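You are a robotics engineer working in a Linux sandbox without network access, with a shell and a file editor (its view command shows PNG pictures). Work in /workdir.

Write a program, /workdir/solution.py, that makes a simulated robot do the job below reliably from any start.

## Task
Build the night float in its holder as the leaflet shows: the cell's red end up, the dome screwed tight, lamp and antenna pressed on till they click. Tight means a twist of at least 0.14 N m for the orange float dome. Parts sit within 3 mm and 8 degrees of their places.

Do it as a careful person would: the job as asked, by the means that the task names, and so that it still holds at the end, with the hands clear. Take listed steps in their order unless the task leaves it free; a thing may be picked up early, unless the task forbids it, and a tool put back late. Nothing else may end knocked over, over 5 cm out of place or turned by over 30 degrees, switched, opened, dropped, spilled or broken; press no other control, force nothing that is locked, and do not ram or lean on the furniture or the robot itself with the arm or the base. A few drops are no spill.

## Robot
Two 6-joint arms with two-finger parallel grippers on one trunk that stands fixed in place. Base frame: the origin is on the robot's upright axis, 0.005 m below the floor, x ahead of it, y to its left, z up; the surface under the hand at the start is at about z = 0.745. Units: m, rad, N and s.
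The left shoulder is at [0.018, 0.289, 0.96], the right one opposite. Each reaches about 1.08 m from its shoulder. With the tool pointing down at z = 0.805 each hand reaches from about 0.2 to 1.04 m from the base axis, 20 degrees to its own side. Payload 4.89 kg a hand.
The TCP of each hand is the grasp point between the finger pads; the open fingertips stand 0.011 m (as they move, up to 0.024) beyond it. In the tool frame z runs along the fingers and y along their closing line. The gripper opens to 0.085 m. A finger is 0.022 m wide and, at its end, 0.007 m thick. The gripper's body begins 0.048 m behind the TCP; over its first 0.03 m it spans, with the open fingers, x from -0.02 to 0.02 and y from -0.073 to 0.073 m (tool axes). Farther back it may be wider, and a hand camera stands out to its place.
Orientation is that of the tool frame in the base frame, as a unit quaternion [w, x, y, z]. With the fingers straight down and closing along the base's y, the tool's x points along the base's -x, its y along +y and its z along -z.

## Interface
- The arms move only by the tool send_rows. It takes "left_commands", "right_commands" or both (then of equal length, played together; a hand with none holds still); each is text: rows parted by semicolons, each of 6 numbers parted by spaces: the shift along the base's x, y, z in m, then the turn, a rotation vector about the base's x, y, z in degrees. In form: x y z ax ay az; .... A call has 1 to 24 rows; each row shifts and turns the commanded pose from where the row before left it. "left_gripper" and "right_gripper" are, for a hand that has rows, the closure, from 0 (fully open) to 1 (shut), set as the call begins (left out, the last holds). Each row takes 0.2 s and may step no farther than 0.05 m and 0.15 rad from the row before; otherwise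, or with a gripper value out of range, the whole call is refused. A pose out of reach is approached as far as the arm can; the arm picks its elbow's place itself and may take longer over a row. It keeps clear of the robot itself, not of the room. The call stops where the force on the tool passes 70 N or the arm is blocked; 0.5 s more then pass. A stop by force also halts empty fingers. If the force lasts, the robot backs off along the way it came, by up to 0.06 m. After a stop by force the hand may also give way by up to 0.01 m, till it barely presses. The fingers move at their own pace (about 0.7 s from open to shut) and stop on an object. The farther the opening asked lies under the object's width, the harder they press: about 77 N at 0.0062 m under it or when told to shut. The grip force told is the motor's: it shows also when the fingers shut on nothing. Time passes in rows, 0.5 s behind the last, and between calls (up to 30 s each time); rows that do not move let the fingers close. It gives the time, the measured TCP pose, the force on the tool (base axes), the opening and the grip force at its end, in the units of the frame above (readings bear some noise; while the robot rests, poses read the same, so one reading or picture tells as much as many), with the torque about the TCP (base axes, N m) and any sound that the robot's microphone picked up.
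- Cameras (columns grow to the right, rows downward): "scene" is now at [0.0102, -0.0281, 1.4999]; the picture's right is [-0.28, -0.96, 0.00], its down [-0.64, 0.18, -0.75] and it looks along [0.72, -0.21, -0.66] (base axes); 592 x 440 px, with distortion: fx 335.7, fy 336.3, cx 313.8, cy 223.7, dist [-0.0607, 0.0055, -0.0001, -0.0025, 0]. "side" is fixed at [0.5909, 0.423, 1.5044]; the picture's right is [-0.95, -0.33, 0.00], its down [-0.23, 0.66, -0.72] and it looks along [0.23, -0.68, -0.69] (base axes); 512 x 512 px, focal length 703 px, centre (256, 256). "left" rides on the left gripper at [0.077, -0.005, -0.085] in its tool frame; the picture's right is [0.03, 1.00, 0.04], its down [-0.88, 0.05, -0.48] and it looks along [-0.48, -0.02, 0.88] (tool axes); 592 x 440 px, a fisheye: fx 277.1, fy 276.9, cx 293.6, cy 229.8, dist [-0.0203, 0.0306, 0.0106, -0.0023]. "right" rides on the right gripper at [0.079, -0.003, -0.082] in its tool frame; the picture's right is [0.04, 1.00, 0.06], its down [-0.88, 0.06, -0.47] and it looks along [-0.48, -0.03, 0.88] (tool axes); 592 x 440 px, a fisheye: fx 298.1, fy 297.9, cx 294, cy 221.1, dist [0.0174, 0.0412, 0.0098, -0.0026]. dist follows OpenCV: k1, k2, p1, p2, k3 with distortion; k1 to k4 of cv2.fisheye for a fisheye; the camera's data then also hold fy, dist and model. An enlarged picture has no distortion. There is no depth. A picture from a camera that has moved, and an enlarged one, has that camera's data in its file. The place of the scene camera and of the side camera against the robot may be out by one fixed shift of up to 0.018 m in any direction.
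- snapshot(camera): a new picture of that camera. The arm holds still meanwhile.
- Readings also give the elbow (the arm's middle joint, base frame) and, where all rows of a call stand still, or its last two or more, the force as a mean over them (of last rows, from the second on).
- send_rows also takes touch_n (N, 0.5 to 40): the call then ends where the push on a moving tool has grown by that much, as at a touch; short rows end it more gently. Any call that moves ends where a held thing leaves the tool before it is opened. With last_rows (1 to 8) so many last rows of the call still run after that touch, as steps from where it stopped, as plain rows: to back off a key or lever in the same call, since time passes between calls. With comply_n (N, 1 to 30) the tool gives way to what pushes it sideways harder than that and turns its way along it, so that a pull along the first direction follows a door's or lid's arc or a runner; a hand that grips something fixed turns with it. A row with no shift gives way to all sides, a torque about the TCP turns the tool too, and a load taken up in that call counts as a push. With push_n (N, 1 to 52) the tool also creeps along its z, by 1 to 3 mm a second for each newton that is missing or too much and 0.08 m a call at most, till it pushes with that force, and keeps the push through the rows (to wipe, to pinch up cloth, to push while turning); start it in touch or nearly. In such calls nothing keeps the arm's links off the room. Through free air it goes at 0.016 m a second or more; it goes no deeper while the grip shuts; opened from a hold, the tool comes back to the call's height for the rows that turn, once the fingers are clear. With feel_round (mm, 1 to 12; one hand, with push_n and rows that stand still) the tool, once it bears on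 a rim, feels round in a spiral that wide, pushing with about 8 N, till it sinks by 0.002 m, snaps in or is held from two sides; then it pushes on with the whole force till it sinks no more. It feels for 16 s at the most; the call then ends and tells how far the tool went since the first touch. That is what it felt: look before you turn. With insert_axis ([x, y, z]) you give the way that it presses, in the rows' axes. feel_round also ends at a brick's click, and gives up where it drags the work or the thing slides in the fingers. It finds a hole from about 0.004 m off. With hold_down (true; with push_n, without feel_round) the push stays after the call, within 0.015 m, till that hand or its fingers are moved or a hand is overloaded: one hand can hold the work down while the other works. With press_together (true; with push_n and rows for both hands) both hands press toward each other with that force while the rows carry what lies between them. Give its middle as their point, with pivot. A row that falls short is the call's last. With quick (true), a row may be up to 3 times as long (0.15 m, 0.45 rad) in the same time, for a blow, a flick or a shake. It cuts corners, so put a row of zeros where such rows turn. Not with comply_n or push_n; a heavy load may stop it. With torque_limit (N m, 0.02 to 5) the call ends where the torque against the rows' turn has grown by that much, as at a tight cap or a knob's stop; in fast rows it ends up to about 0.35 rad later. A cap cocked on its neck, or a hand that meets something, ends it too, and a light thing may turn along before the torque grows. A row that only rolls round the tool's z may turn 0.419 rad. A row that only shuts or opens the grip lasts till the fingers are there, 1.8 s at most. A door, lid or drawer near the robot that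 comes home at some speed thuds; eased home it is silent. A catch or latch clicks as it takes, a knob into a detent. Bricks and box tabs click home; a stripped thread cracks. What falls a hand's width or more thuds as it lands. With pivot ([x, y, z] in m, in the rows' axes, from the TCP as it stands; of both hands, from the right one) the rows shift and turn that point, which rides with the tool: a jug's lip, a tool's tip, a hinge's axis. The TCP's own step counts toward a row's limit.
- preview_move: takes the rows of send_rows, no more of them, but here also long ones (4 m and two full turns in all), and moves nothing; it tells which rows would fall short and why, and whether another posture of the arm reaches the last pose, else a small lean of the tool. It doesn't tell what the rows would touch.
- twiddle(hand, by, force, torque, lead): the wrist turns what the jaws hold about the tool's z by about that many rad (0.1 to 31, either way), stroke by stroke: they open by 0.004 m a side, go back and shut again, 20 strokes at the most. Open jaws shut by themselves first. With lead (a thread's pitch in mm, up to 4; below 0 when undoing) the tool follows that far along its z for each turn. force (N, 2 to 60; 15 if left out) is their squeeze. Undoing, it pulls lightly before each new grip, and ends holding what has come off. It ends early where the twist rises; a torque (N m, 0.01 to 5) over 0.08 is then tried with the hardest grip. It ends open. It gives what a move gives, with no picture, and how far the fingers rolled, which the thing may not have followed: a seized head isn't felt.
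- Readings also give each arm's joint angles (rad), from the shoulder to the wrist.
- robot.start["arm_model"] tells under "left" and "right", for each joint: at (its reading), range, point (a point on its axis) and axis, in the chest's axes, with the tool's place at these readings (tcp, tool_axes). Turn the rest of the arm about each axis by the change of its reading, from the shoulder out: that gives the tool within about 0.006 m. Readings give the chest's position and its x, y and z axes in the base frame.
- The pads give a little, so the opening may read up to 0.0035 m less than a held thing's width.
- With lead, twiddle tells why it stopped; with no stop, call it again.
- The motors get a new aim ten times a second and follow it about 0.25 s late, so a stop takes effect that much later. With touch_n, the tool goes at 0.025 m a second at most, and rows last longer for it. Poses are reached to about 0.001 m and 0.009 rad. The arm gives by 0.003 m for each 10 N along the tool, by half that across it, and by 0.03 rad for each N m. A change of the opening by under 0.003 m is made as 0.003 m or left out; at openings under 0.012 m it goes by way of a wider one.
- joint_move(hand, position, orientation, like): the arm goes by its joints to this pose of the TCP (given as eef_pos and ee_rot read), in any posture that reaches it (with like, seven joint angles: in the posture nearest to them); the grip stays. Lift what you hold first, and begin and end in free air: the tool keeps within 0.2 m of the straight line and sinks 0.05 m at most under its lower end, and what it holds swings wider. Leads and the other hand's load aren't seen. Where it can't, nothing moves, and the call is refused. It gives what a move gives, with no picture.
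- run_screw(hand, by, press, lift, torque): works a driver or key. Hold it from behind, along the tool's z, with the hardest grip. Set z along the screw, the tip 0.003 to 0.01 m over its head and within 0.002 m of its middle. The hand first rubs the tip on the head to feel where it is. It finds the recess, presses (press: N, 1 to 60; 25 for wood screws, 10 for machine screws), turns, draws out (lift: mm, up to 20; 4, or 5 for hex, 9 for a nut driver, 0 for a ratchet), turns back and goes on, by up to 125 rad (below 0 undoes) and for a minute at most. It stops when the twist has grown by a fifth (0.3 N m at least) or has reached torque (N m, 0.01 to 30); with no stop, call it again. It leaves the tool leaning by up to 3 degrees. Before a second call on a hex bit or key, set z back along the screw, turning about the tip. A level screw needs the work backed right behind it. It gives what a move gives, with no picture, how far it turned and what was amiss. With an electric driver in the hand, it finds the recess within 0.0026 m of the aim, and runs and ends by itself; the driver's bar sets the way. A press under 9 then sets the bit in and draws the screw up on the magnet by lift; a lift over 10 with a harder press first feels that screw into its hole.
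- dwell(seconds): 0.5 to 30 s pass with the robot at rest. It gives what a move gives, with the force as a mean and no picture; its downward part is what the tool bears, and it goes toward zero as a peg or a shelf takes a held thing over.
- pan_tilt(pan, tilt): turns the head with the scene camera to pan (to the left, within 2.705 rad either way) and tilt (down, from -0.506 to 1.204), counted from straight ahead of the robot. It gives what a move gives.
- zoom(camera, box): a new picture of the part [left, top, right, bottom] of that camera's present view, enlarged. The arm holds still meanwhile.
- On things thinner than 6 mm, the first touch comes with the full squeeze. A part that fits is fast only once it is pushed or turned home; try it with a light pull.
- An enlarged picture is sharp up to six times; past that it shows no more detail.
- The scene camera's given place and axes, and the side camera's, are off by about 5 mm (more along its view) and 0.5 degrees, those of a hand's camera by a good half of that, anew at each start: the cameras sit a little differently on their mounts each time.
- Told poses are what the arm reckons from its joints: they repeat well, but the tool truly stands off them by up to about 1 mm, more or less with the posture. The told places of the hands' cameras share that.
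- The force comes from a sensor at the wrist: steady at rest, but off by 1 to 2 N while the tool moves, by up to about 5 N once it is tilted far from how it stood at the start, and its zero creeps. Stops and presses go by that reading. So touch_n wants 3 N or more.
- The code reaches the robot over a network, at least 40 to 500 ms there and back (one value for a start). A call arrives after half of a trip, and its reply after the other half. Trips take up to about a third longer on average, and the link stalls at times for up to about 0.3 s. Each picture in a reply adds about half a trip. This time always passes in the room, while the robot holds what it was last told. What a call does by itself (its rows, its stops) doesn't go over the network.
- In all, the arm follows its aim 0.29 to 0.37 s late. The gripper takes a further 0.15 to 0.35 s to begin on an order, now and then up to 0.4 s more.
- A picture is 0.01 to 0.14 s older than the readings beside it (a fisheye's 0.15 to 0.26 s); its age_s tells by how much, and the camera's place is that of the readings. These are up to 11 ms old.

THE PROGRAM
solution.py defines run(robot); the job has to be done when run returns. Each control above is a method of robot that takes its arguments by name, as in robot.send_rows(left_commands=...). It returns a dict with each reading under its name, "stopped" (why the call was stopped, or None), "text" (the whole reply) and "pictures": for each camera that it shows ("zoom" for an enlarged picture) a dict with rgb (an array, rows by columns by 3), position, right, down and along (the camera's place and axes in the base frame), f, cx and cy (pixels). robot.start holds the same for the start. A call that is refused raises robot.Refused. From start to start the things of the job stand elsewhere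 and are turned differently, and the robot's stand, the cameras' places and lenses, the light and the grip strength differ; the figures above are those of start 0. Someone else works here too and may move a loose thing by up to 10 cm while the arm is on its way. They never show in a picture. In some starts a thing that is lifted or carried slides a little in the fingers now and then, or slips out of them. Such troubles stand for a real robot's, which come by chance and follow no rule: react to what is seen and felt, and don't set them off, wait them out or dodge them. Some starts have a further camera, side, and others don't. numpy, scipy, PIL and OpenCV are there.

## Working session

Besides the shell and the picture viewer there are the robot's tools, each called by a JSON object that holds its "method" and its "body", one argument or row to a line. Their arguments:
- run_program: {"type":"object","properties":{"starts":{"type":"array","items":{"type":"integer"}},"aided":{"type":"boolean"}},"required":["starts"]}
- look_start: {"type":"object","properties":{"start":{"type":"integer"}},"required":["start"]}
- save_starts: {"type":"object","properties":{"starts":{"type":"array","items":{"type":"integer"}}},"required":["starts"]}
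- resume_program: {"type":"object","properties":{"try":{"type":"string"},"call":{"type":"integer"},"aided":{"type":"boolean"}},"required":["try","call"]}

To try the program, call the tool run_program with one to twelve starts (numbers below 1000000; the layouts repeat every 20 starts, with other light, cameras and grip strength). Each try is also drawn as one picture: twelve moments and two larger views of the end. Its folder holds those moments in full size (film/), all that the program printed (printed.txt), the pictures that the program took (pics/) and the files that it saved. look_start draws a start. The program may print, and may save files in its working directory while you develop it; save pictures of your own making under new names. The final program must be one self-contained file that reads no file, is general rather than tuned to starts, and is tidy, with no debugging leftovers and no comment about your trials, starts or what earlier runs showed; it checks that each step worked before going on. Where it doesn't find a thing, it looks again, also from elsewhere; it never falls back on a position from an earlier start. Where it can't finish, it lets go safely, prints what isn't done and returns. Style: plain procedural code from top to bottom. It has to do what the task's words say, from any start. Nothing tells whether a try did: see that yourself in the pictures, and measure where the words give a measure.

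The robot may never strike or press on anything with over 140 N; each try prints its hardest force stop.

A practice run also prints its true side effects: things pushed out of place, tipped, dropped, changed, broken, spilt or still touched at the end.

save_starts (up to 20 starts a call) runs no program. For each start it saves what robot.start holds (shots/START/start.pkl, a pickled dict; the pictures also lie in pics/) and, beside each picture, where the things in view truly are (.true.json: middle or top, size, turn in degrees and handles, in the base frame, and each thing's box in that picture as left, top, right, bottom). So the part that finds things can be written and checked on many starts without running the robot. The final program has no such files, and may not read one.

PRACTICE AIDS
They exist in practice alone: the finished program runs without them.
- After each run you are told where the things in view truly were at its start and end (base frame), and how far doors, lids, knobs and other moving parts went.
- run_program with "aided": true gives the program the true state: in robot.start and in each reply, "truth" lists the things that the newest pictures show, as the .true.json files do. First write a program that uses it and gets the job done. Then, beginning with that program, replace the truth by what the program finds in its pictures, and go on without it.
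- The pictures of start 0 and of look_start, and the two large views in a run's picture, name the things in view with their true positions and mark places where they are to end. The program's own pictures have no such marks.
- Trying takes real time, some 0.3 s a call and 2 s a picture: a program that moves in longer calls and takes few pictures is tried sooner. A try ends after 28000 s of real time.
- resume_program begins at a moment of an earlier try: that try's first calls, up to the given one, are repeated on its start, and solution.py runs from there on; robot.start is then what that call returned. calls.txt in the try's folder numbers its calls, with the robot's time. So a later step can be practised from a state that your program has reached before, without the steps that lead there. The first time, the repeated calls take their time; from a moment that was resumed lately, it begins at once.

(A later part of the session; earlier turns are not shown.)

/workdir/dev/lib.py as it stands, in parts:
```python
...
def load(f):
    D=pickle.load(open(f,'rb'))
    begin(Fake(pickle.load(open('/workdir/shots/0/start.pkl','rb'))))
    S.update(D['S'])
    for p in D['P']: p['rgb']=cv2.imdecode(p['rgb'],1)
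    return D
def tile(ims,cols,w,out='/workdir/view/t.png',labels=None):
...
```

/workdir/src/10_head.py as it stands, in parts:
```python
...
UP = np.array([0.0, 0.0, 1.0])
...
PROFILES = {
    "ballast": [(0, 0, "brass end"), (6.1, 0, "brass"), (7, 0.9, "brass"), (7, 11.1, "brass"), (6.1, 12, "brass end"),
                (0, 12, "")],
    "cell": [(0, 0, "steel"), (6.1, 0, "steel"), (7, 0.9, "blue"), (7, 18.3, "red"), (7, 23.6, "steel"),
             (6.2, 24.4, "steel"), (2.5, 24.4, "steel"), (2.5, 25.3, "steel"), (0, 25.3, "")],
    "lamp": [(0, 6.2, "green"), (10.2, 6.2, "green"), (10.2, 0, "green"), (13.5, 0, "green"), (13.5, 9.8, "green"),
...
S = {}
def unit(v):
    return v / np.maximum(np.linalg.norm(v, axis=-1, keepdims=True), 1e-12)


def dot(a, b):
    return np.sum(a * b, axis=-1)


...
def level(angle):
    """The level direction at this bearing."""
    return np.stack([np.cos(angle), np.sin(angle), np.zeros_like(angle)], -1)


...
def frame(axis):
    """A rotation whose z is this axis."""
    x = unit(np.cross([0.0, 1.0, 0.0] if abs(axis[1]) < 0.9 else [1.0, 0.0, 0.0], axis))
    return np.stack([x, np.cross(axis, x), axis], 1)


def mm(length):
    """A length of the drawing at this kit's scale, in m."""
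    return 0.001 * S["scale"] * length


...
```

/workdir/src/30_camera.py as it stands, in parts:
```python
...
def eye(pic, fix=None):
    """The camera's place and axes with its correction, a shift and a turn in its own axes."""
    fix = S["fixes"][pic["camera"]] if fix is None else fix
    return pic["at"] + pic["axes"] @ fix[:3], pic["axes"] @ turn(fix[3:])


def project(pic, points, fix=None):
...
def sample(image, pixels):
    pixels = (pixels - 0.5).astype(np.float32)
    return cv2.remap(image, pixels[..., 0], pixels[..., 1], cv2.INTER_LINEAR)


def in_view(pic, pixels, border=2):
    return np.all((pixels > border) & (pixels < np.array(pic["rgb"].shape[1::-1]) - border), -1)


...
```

View /workdir/view/t.png

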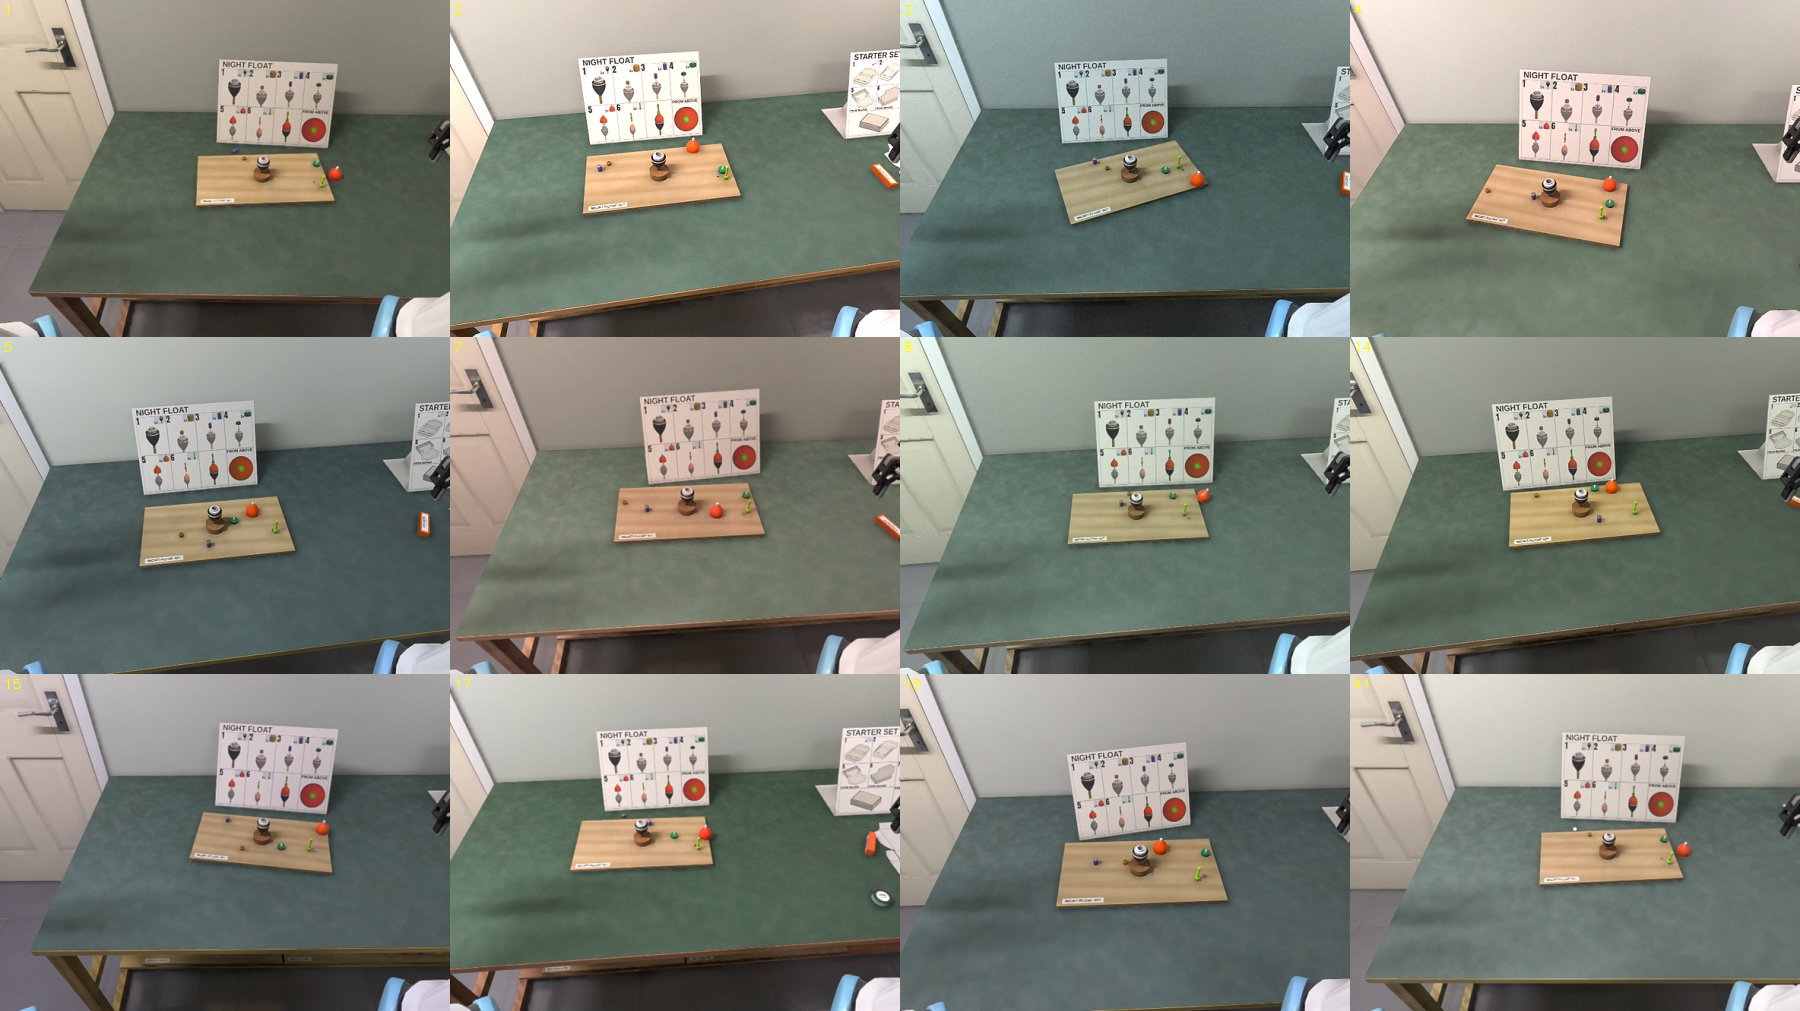

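```bash
cd /workdir && rm -f view/t.png && cat > dev/v1.py <<'E'
exec(open('/workdir/dev/lib.py').read())
ims=[];lab=[]
tags=sys.argv[1].split(',')
for n in [int(v) for v in sys.argv[2].split(',')]:
    D=load(f'runs/013_start{n}/data.pkl')
    for p in D['P']:
        if p['tag'] in tags: ims.append(p['rgb']); lab.append(f"{n} {p['tag']} {p['camera']}")
print(ims[0].shape)
tile(ims,int(sys.argv[3]),int(sys.argv[4]),labels=lab)
E
python3 dev/v1.py tile,over 1,3,8,17 4 460
```

```text
(444, 592, 3)
```

View /workdir/view/t.png

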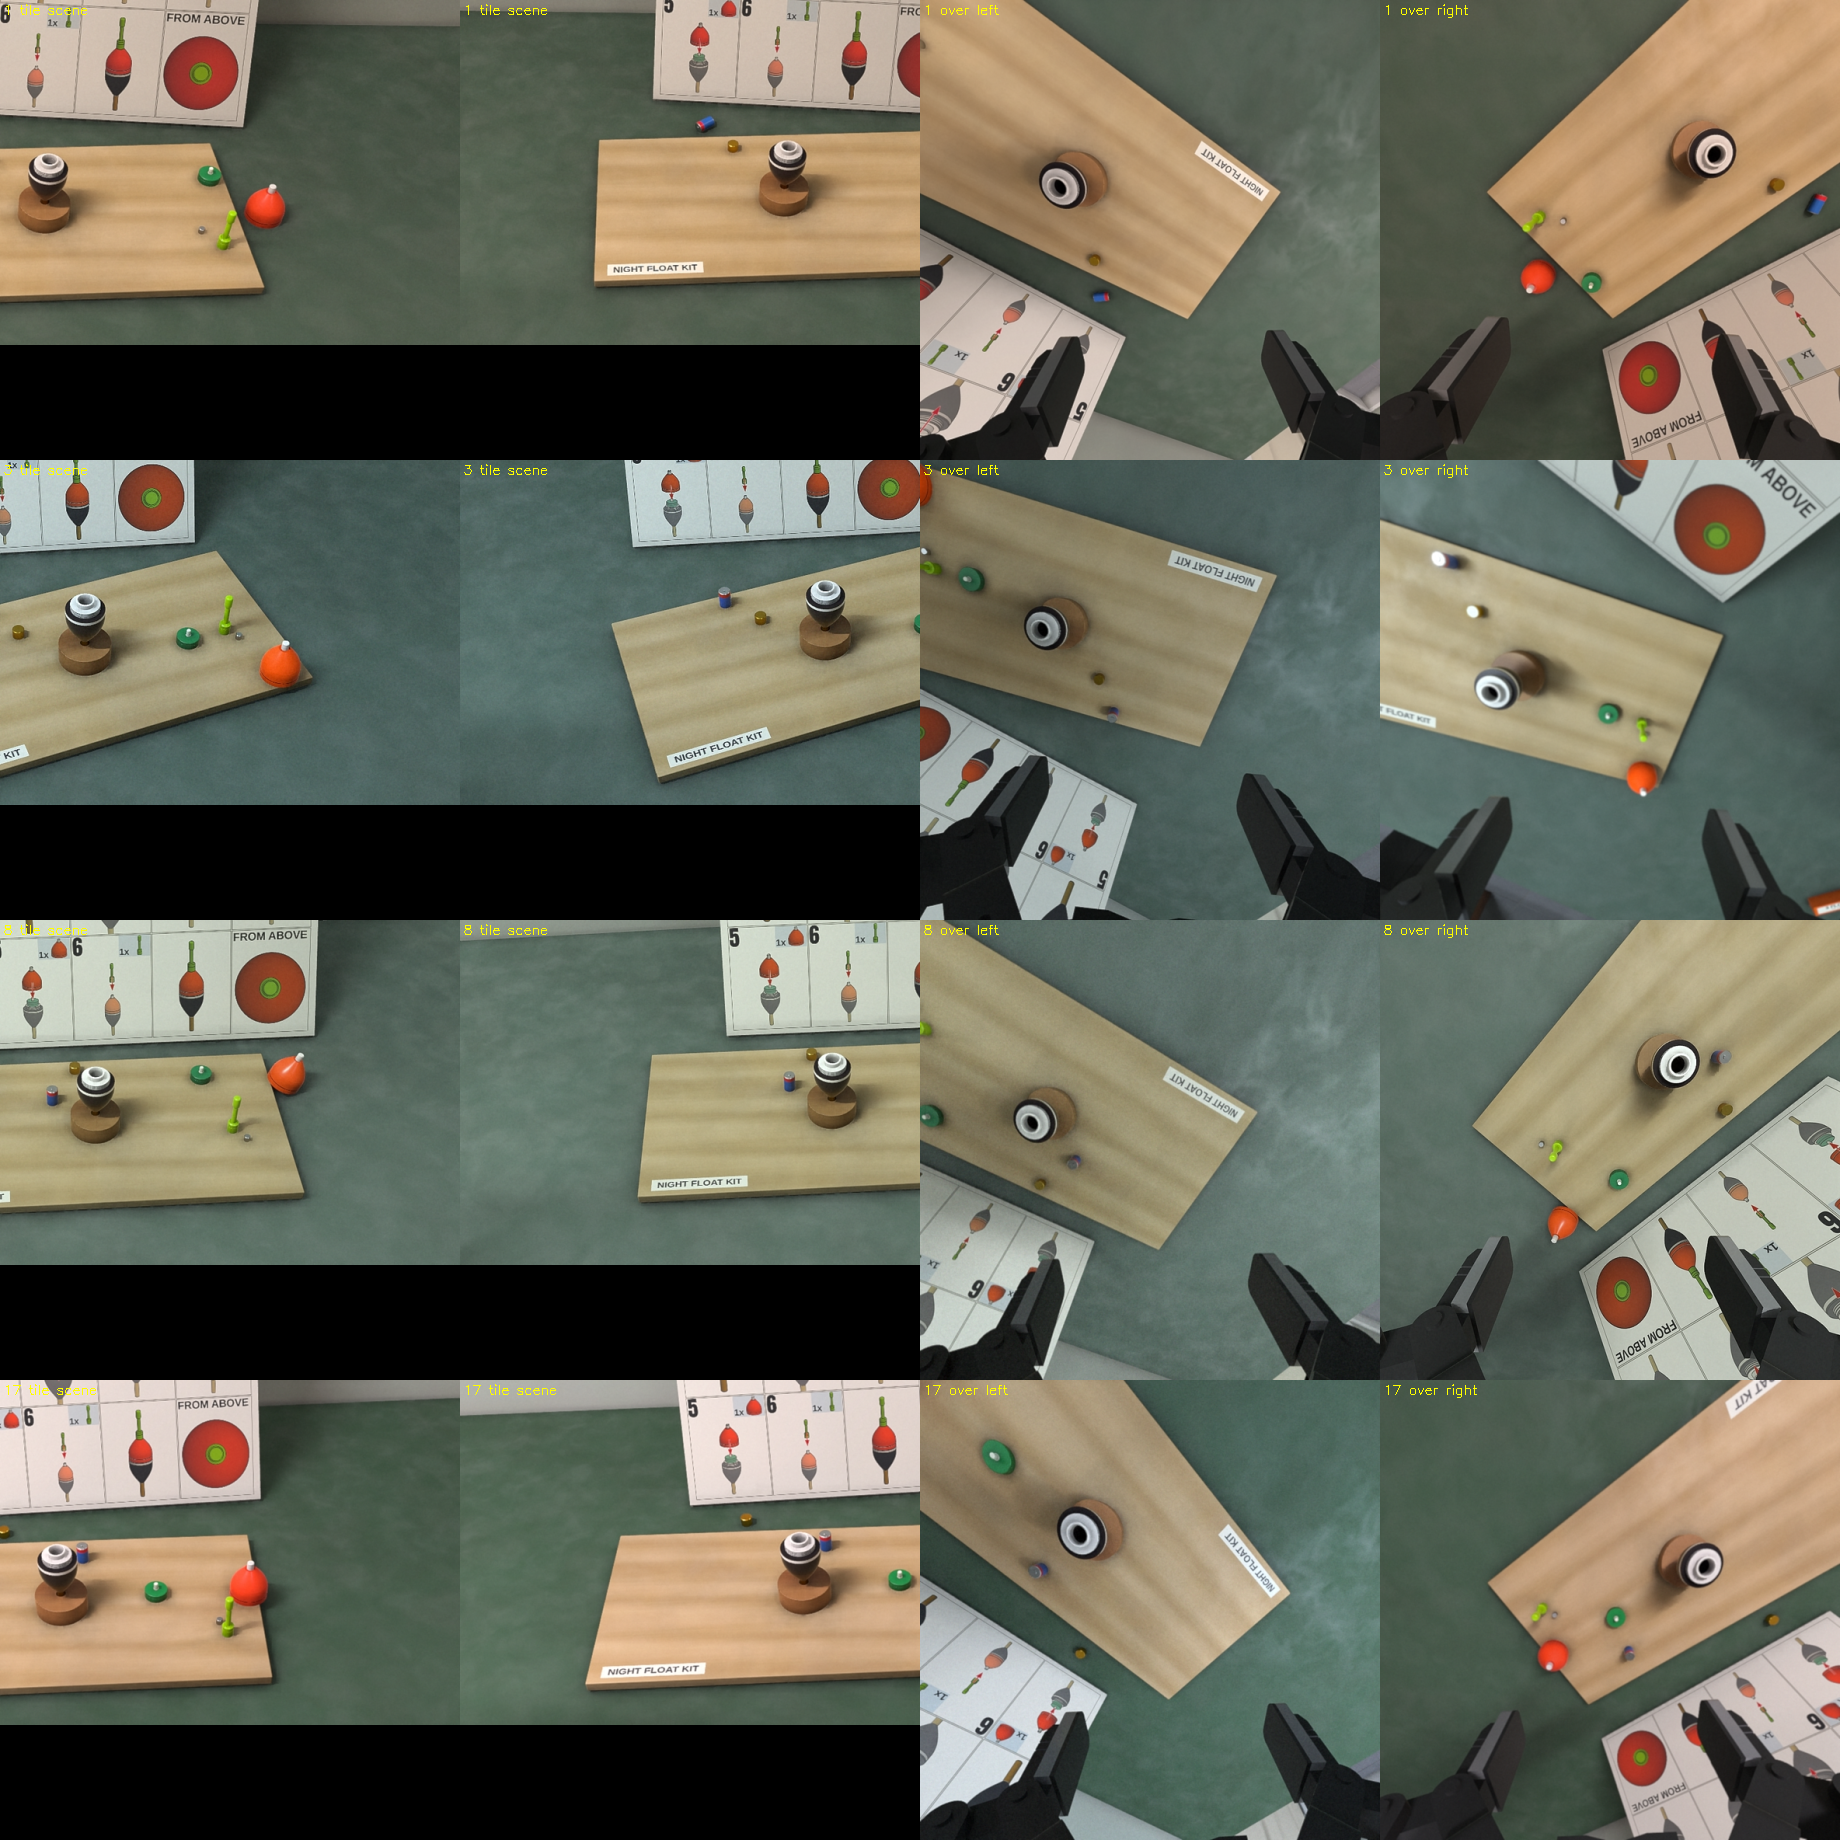

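```bash
cd /workdir && rm -f view/t.png && python3 dev/v1.py hullfar,hull 1,3 7 270
```

```text
(592, 592, 3)
```

View /workdir/view/t.png

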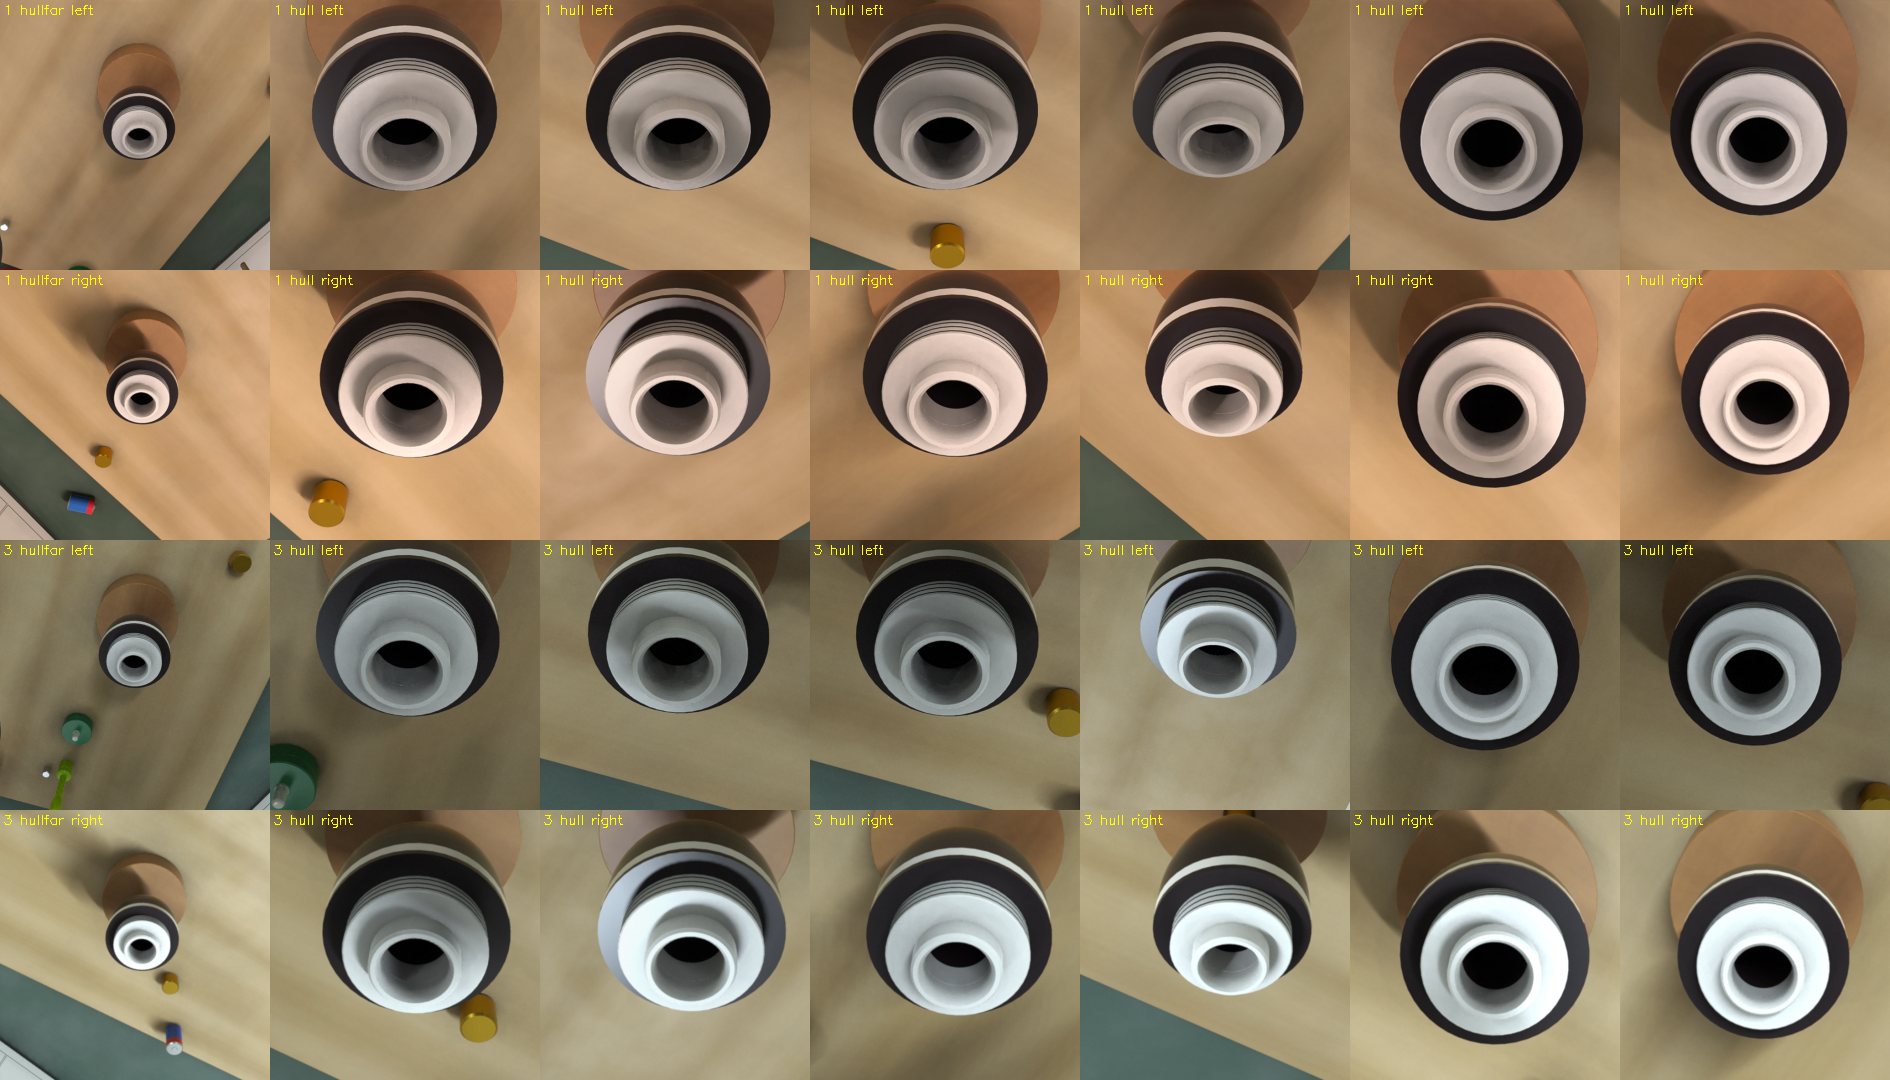

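```bash
cd /workdir && rm -f view/t.png && python3 dev/v1.py ballast,cell,lamp,dome,antenna 1,3,8,41 10 190
```

```text
(592, 592, 3)
```

View /workdir/view/t.png

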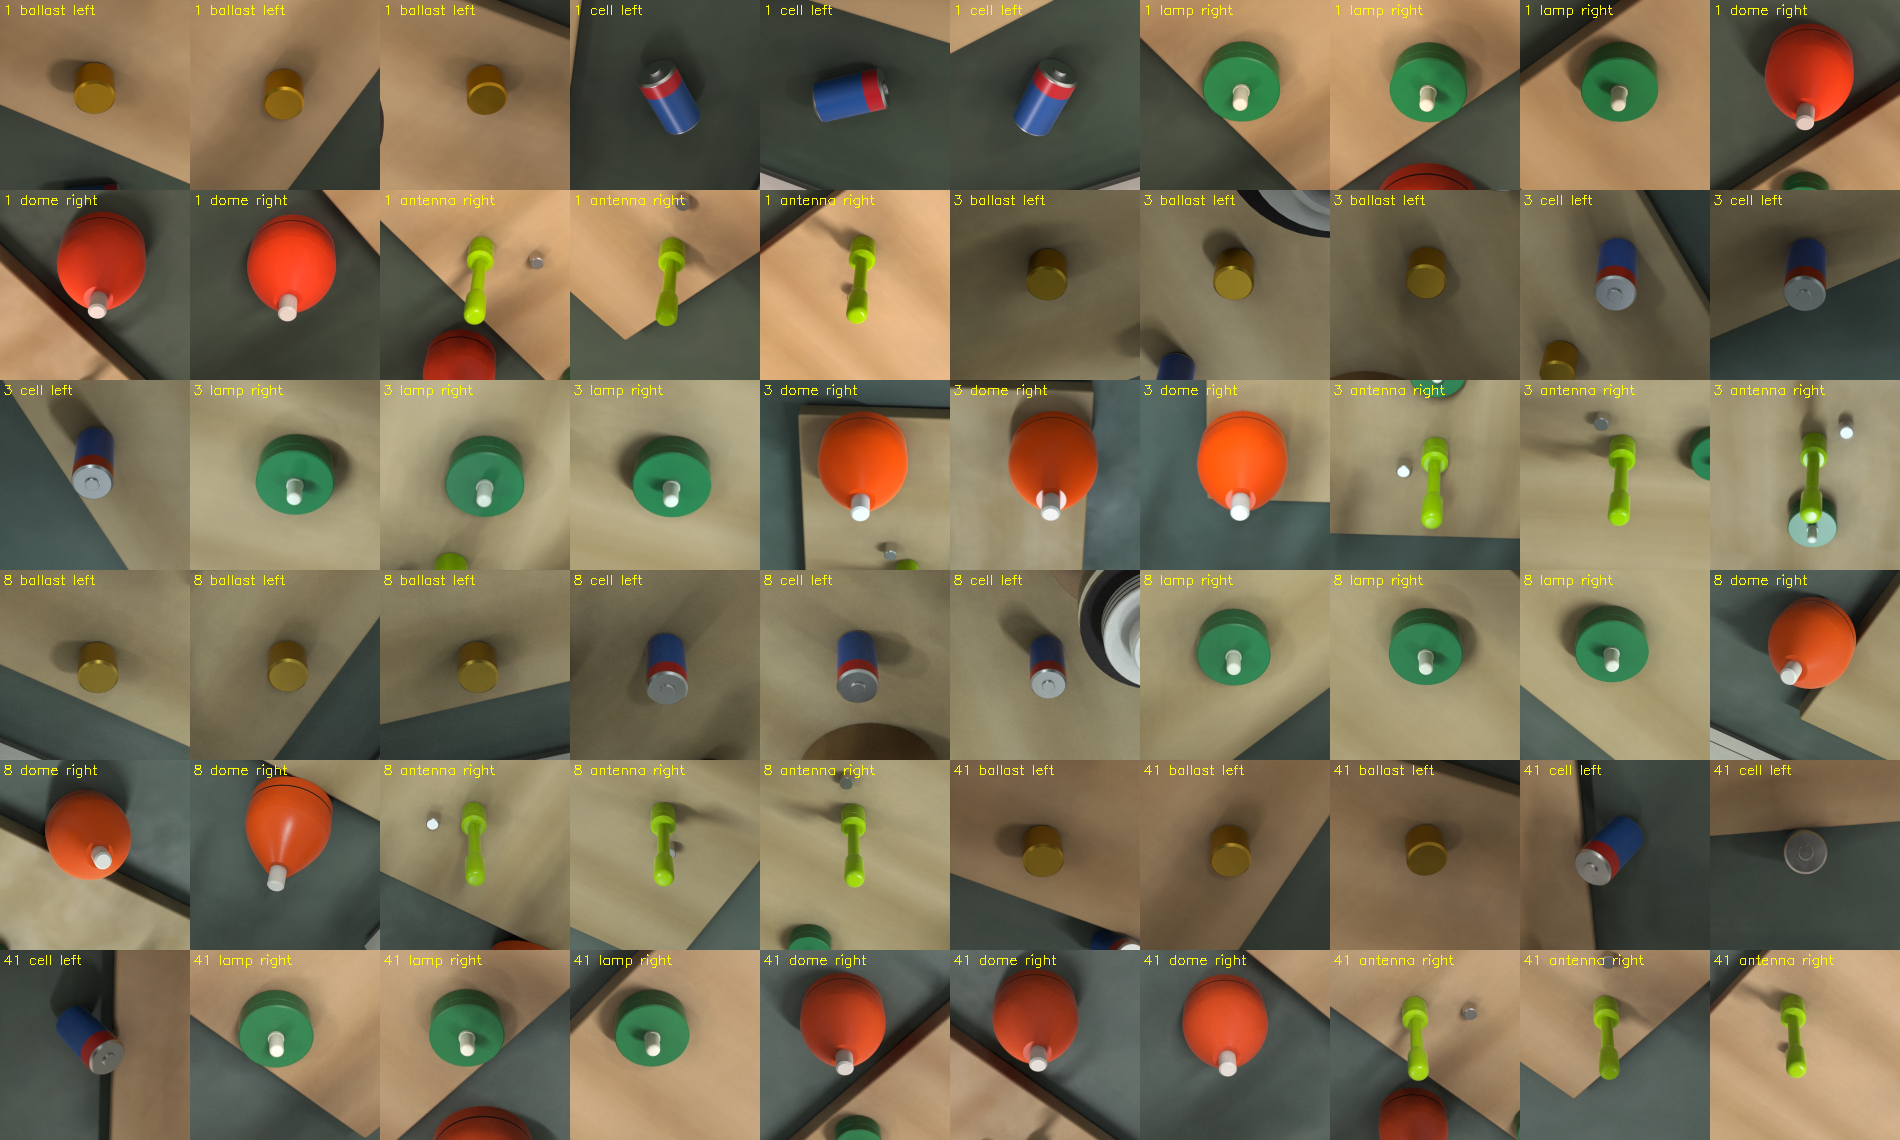

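```bash
cd /workdir && rm -f view/t.png && cat > dev/v2.py <<'E'
exec(open('/workdir/dev/lib.py').read())
D=load(f'runs/013_start1/data.pkl')
H=[p for p in D['P'] if p['tag']=='hull' and p['camera']=='right']
T=[p for p in D['P'] if p['tag']=='tile'][0]
c=project(T,np.array(D['T']['hull']['centre'])).astype(int)
im=cv2.resize(T['rgb'][c[1]-60:c[1]+60,max(c[0]-60,0):max(c[0]-60,0)+120],(592,592),interpolation=cv2.INTER_CUBIC)
tile([H[3]['rgb'],H[0]['rgb'],im],3,640)
print(H[0]['focal'],H[0]['centre'],H[0]['dist'],H[0]['model'])
E
python3 dev/v2.py
```

```text
[1474. 1474.] [415.3  -7.4] None None
```

View /workdir/view/t.png

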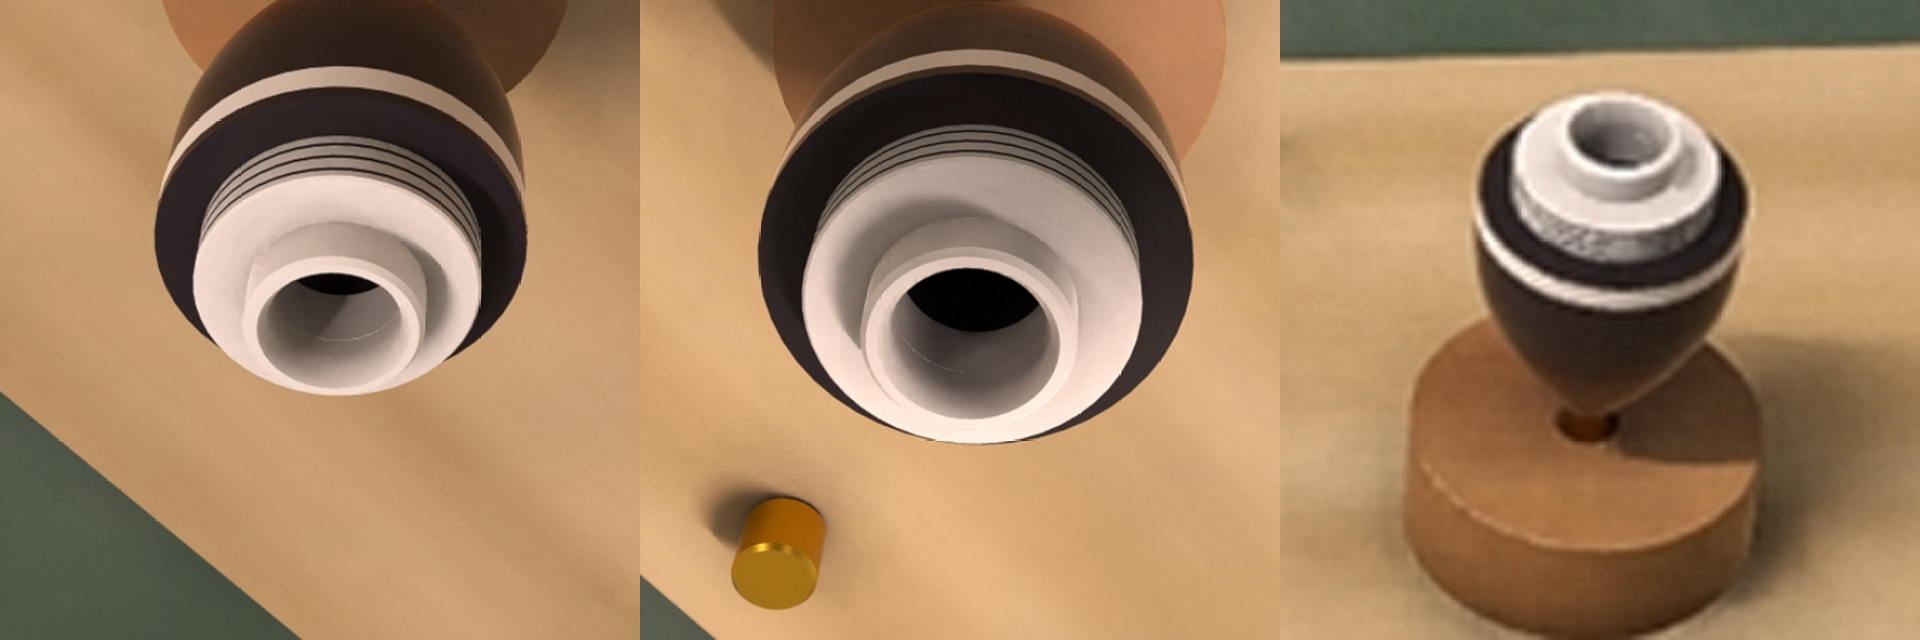

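```bash
cd /workdir && cat > src/40_fit.py <<'E'
# ---------------------------------------------------------------- fitting outlines

def tint(finish, rgb):
    """How much these white-balanced colours look like a finish."""
    finish = finish.split(" ")[0]
    if finish in ("white", "black"):
        return np.log(rgb.mean(-1) + 12) * (0.7 if finish == "white" else -0.7)
    return np.zeros(rgb.shape[:-1])


def cast(name, at, ways):
    """The face that each ray meets first (-1 for none) and how far off, all in the drawing's frame."""
    r, z = np.array([corner[:2] for corner in PROFILES[name]], float).T[:, :, None]
    r0, r1, z0, z1 = r[:-1], r[1:], z[:-1], z[1:]
    with np.errstate(all="ignore"):
        flare = (r1 - r0) / (z1 - z0)
        wide = r0 + flare * (at[2] - z0)
        a = dot(ways[:, :2], ways[:, :2]) - (flare * ways[:, 2]) ** 2
        b = ways[:, :2] @ at[:2] - wide * flare * ways[:, 2]
        root = np.sqrt(b * b - a * (at[:2] @ at[:2] - wide ** 2))
        t = np.where(z0 == z1, (z0 - at[2]) / ways[:, 2], np.stack([-b - root, -b + root]) / a)
        hit = at + t[..., None] * ways
        part = np.where(z0 == z1, (np.hypot(hit[..., 0], hit[..., 1]) - r0) / (r1 - r0), (hit[..., 2] - z0) / (z1 - z0))
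        t = np.where((part >= 0) & (part <= 1) & (t > 0), t, np.inf).min(0)
    return np.where(np.isfinite(t.min(0)), t.argmin(0), -1), t.min(0)


def outline(name, at):
    """The edges between finishes seen from a place in the drawing's frame: points, sideways steps, both finishes."""
    points, tangents = [], []
    for (r0, z0, _), (r1, z1, _) in zip(PROFILES[name], PROFILES[name][1:]):
        angle = np.linspace(0, 2 * np.pi, int(5 * r0), endpoint=False)
        points.append(r0 * level(angle) + z0 * UP)
        tangents.append(level(angle + np.pi / 2))
        cosine = (r0 + (r1 - r0) * (at[2] - z0) / (z1 - z0)) / np.hypot(*at[:2]) if z1 > z0 + 1.2 else 1
        for side in (-1, 1) if abs(cosine) < 1 else ():
            out = level(np.arctan2(at[1], at[0]) + side * np.arccos(cosine))
            foot, top, count = r0 * out + z0 * UP, r1 * out + z1 * UP, int((z1 - z0) / 1.2)
            points.append(foot + np.outer(np.arange(count) + 0.5, top - foot) / count)
            tangents.append(np.tile(top - foot, (count, 1)))
    points = np.concatenate(points)
    sides = unit(np.cross(points - at, np.concatenate(tangents)))
    ways = unit(points - at + np.array([-0.7, -0.03, 0.03, 0.7])[:, None, None] * sides)
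    face, depth = [v.reshape(4, -1) for v in cast(name, at, ways.reshape(-1, 3))]
    finish = np.array([corner[2] for corner in PROFILES[name]])[face]
    keep = (finish[0] == finish[1]) & (finish[1] != finish[2]) & (finish[2] == finish[3])
    keep &= depth[1:3].min(0) > np.linalg.norm(points - at, axis=1) - 2.5
    return points[keep], sides[keep], finish[1][keep], finish[2][keep]


def placed(points, place):
    return place[0] + mm(points) @ frame(place[1]).T


def edges(name, place, pic, reach):
    """Seeks a thing's edges within reach (mm) of where they should be: points, pixels found, normals, clearness."""
    points, sides, before, after = outline(name, (eye(pic)[0] - place[0]) @ frame(place[1]) / mm(1))
    pixels = project(pic, placed(points, place))
    normals = project(pic, placed(points + sides, place)) - pixels
    steps = np.arange(-24, 25) * max(reach, 1.6) / 18
    keep = in_view(pic, pixels + steps[0] * normals) & in_view(pic, pixels + steps[-1] * normals)
    points, pixels, normals, before, after = [v[keep] for v in (points, pixels, normals, before, after)]
    if not len(points):
        return points, pixels, normals, np.zeros(0)
    rgb = sample(pic["soft"], pixels[:, None] + steps[:, None] * normals[:, None]) * S["gains"][pic["camera"]]
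    likeness = np.zeros(rgb.shape[:2])
    for finish in set(before) | set(after):
        likeness += tint(finish, rgb) * (1.0 * (before == finish) - (after == finish))[:, None]
    drop = sum(likeness[:, 6 - i:43 - i] - likeness[:, 6 + i:43 + i] for i in (3, 4, 5, 6)) / 4
    slope = np.linalg.norm(rgb[:, 7:44] - rgb[:, 5:42], axis=-1)
    score = np.clip(drop, 0, 1) * slope * (np.abs(steps[6:43]) <= reach) * (1 - 0.4 * np.abs(steps[6:43]) / reach)
    best, row = np.clip(score.argmax(1), 1, 35), np.arange(len(points))
    low, peak, high = (slope[row, best + i] for i in (-1, 0, 1))
    nudge = np.clip((high - low) / np.maximum(2 * (2 * peak - low - high), 1e-6), -1, 1)
    found = pixels + (steps[best + 6] + nudge * steps[25])[:, None] * normals
    return points, found, normals / dot(normals, normals)[:, None], np.clip(2.5 * drop[row, best] - 0.25, 0, 1)
E
python3 - <<'E'
import re
s=open('/workdir/dev/lib.py').read()
s=s.replace("for p in D['P']: p['rgb']=cv2.imdecode(p['rgb'],1)","for p in D['P']: p['rgb']=cv2.imdecode(p['rgb'],1); p['soft']=cv2.GaussianBlur(p['rgb'].astype(np.float32),(0,0),1.0)")
s+='''
def draw(name,place,pic,reach=1.0,im=None):
    im=pic['rgb'].copy() if im is None else im
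    pts,found,nrm,w=edges(name,place,pic,reach)
    px=project(pic,placed(pts,place))
    for a,b,c in zip(px,found,w):
        cv2.circle(im,tuple(int(v*16) for v in a-.5),20,(0,255,255) if c>.5 else (255,0,255),-1,cv2.LINE_AA,4)
        if c>.5: cv2.line(im,tuple(int(v*16) for v in a-.5),tuple(int(v*16) for v in b-.5),(255,255,0),1,cv2.LINE_AA,4)
    return im
STARTS=(1,2,3,4,5,7,8,14,15,17,18,41)
'''
open('/workdir/dev/lib.py','w').write(s)
E
rm -f view/t.png; cat > dev/v2.py <<'E'
exec(open('/workdir/dev/lib.py').read())
PROFILES['hull']=[(0, 26, "black"), (4, 26, ""), (17, 48, ""), (21, 62, "black"), (22, 69, "white"),
             (22, 73, "black"), (22, 76, "black"), (16, 76, "white"), (16, 83.2, "white"),
             (10, 83.2, "white"), (10, 88.8, "white"), (9.4, 89.4, "white"), (8.3, 89.4, "white"), (7.6, 88, "white"),
             (7.6, 76, "black"), (7.6, 50, "black"), (0, 50, "")]
D=load(f'runs/013_start1/data.pkl')
H=[p for p in D['P'] if p['tag']=='hull' and p['camera']=='right']
t=time.time(); ims=[draw('hull',S['things']['hull'],p,3) for p in H]; print(time.time()-t)
tile(ims,3,592)
E
python3 dev/v2.py
```

```text
0.056110382080078125
```

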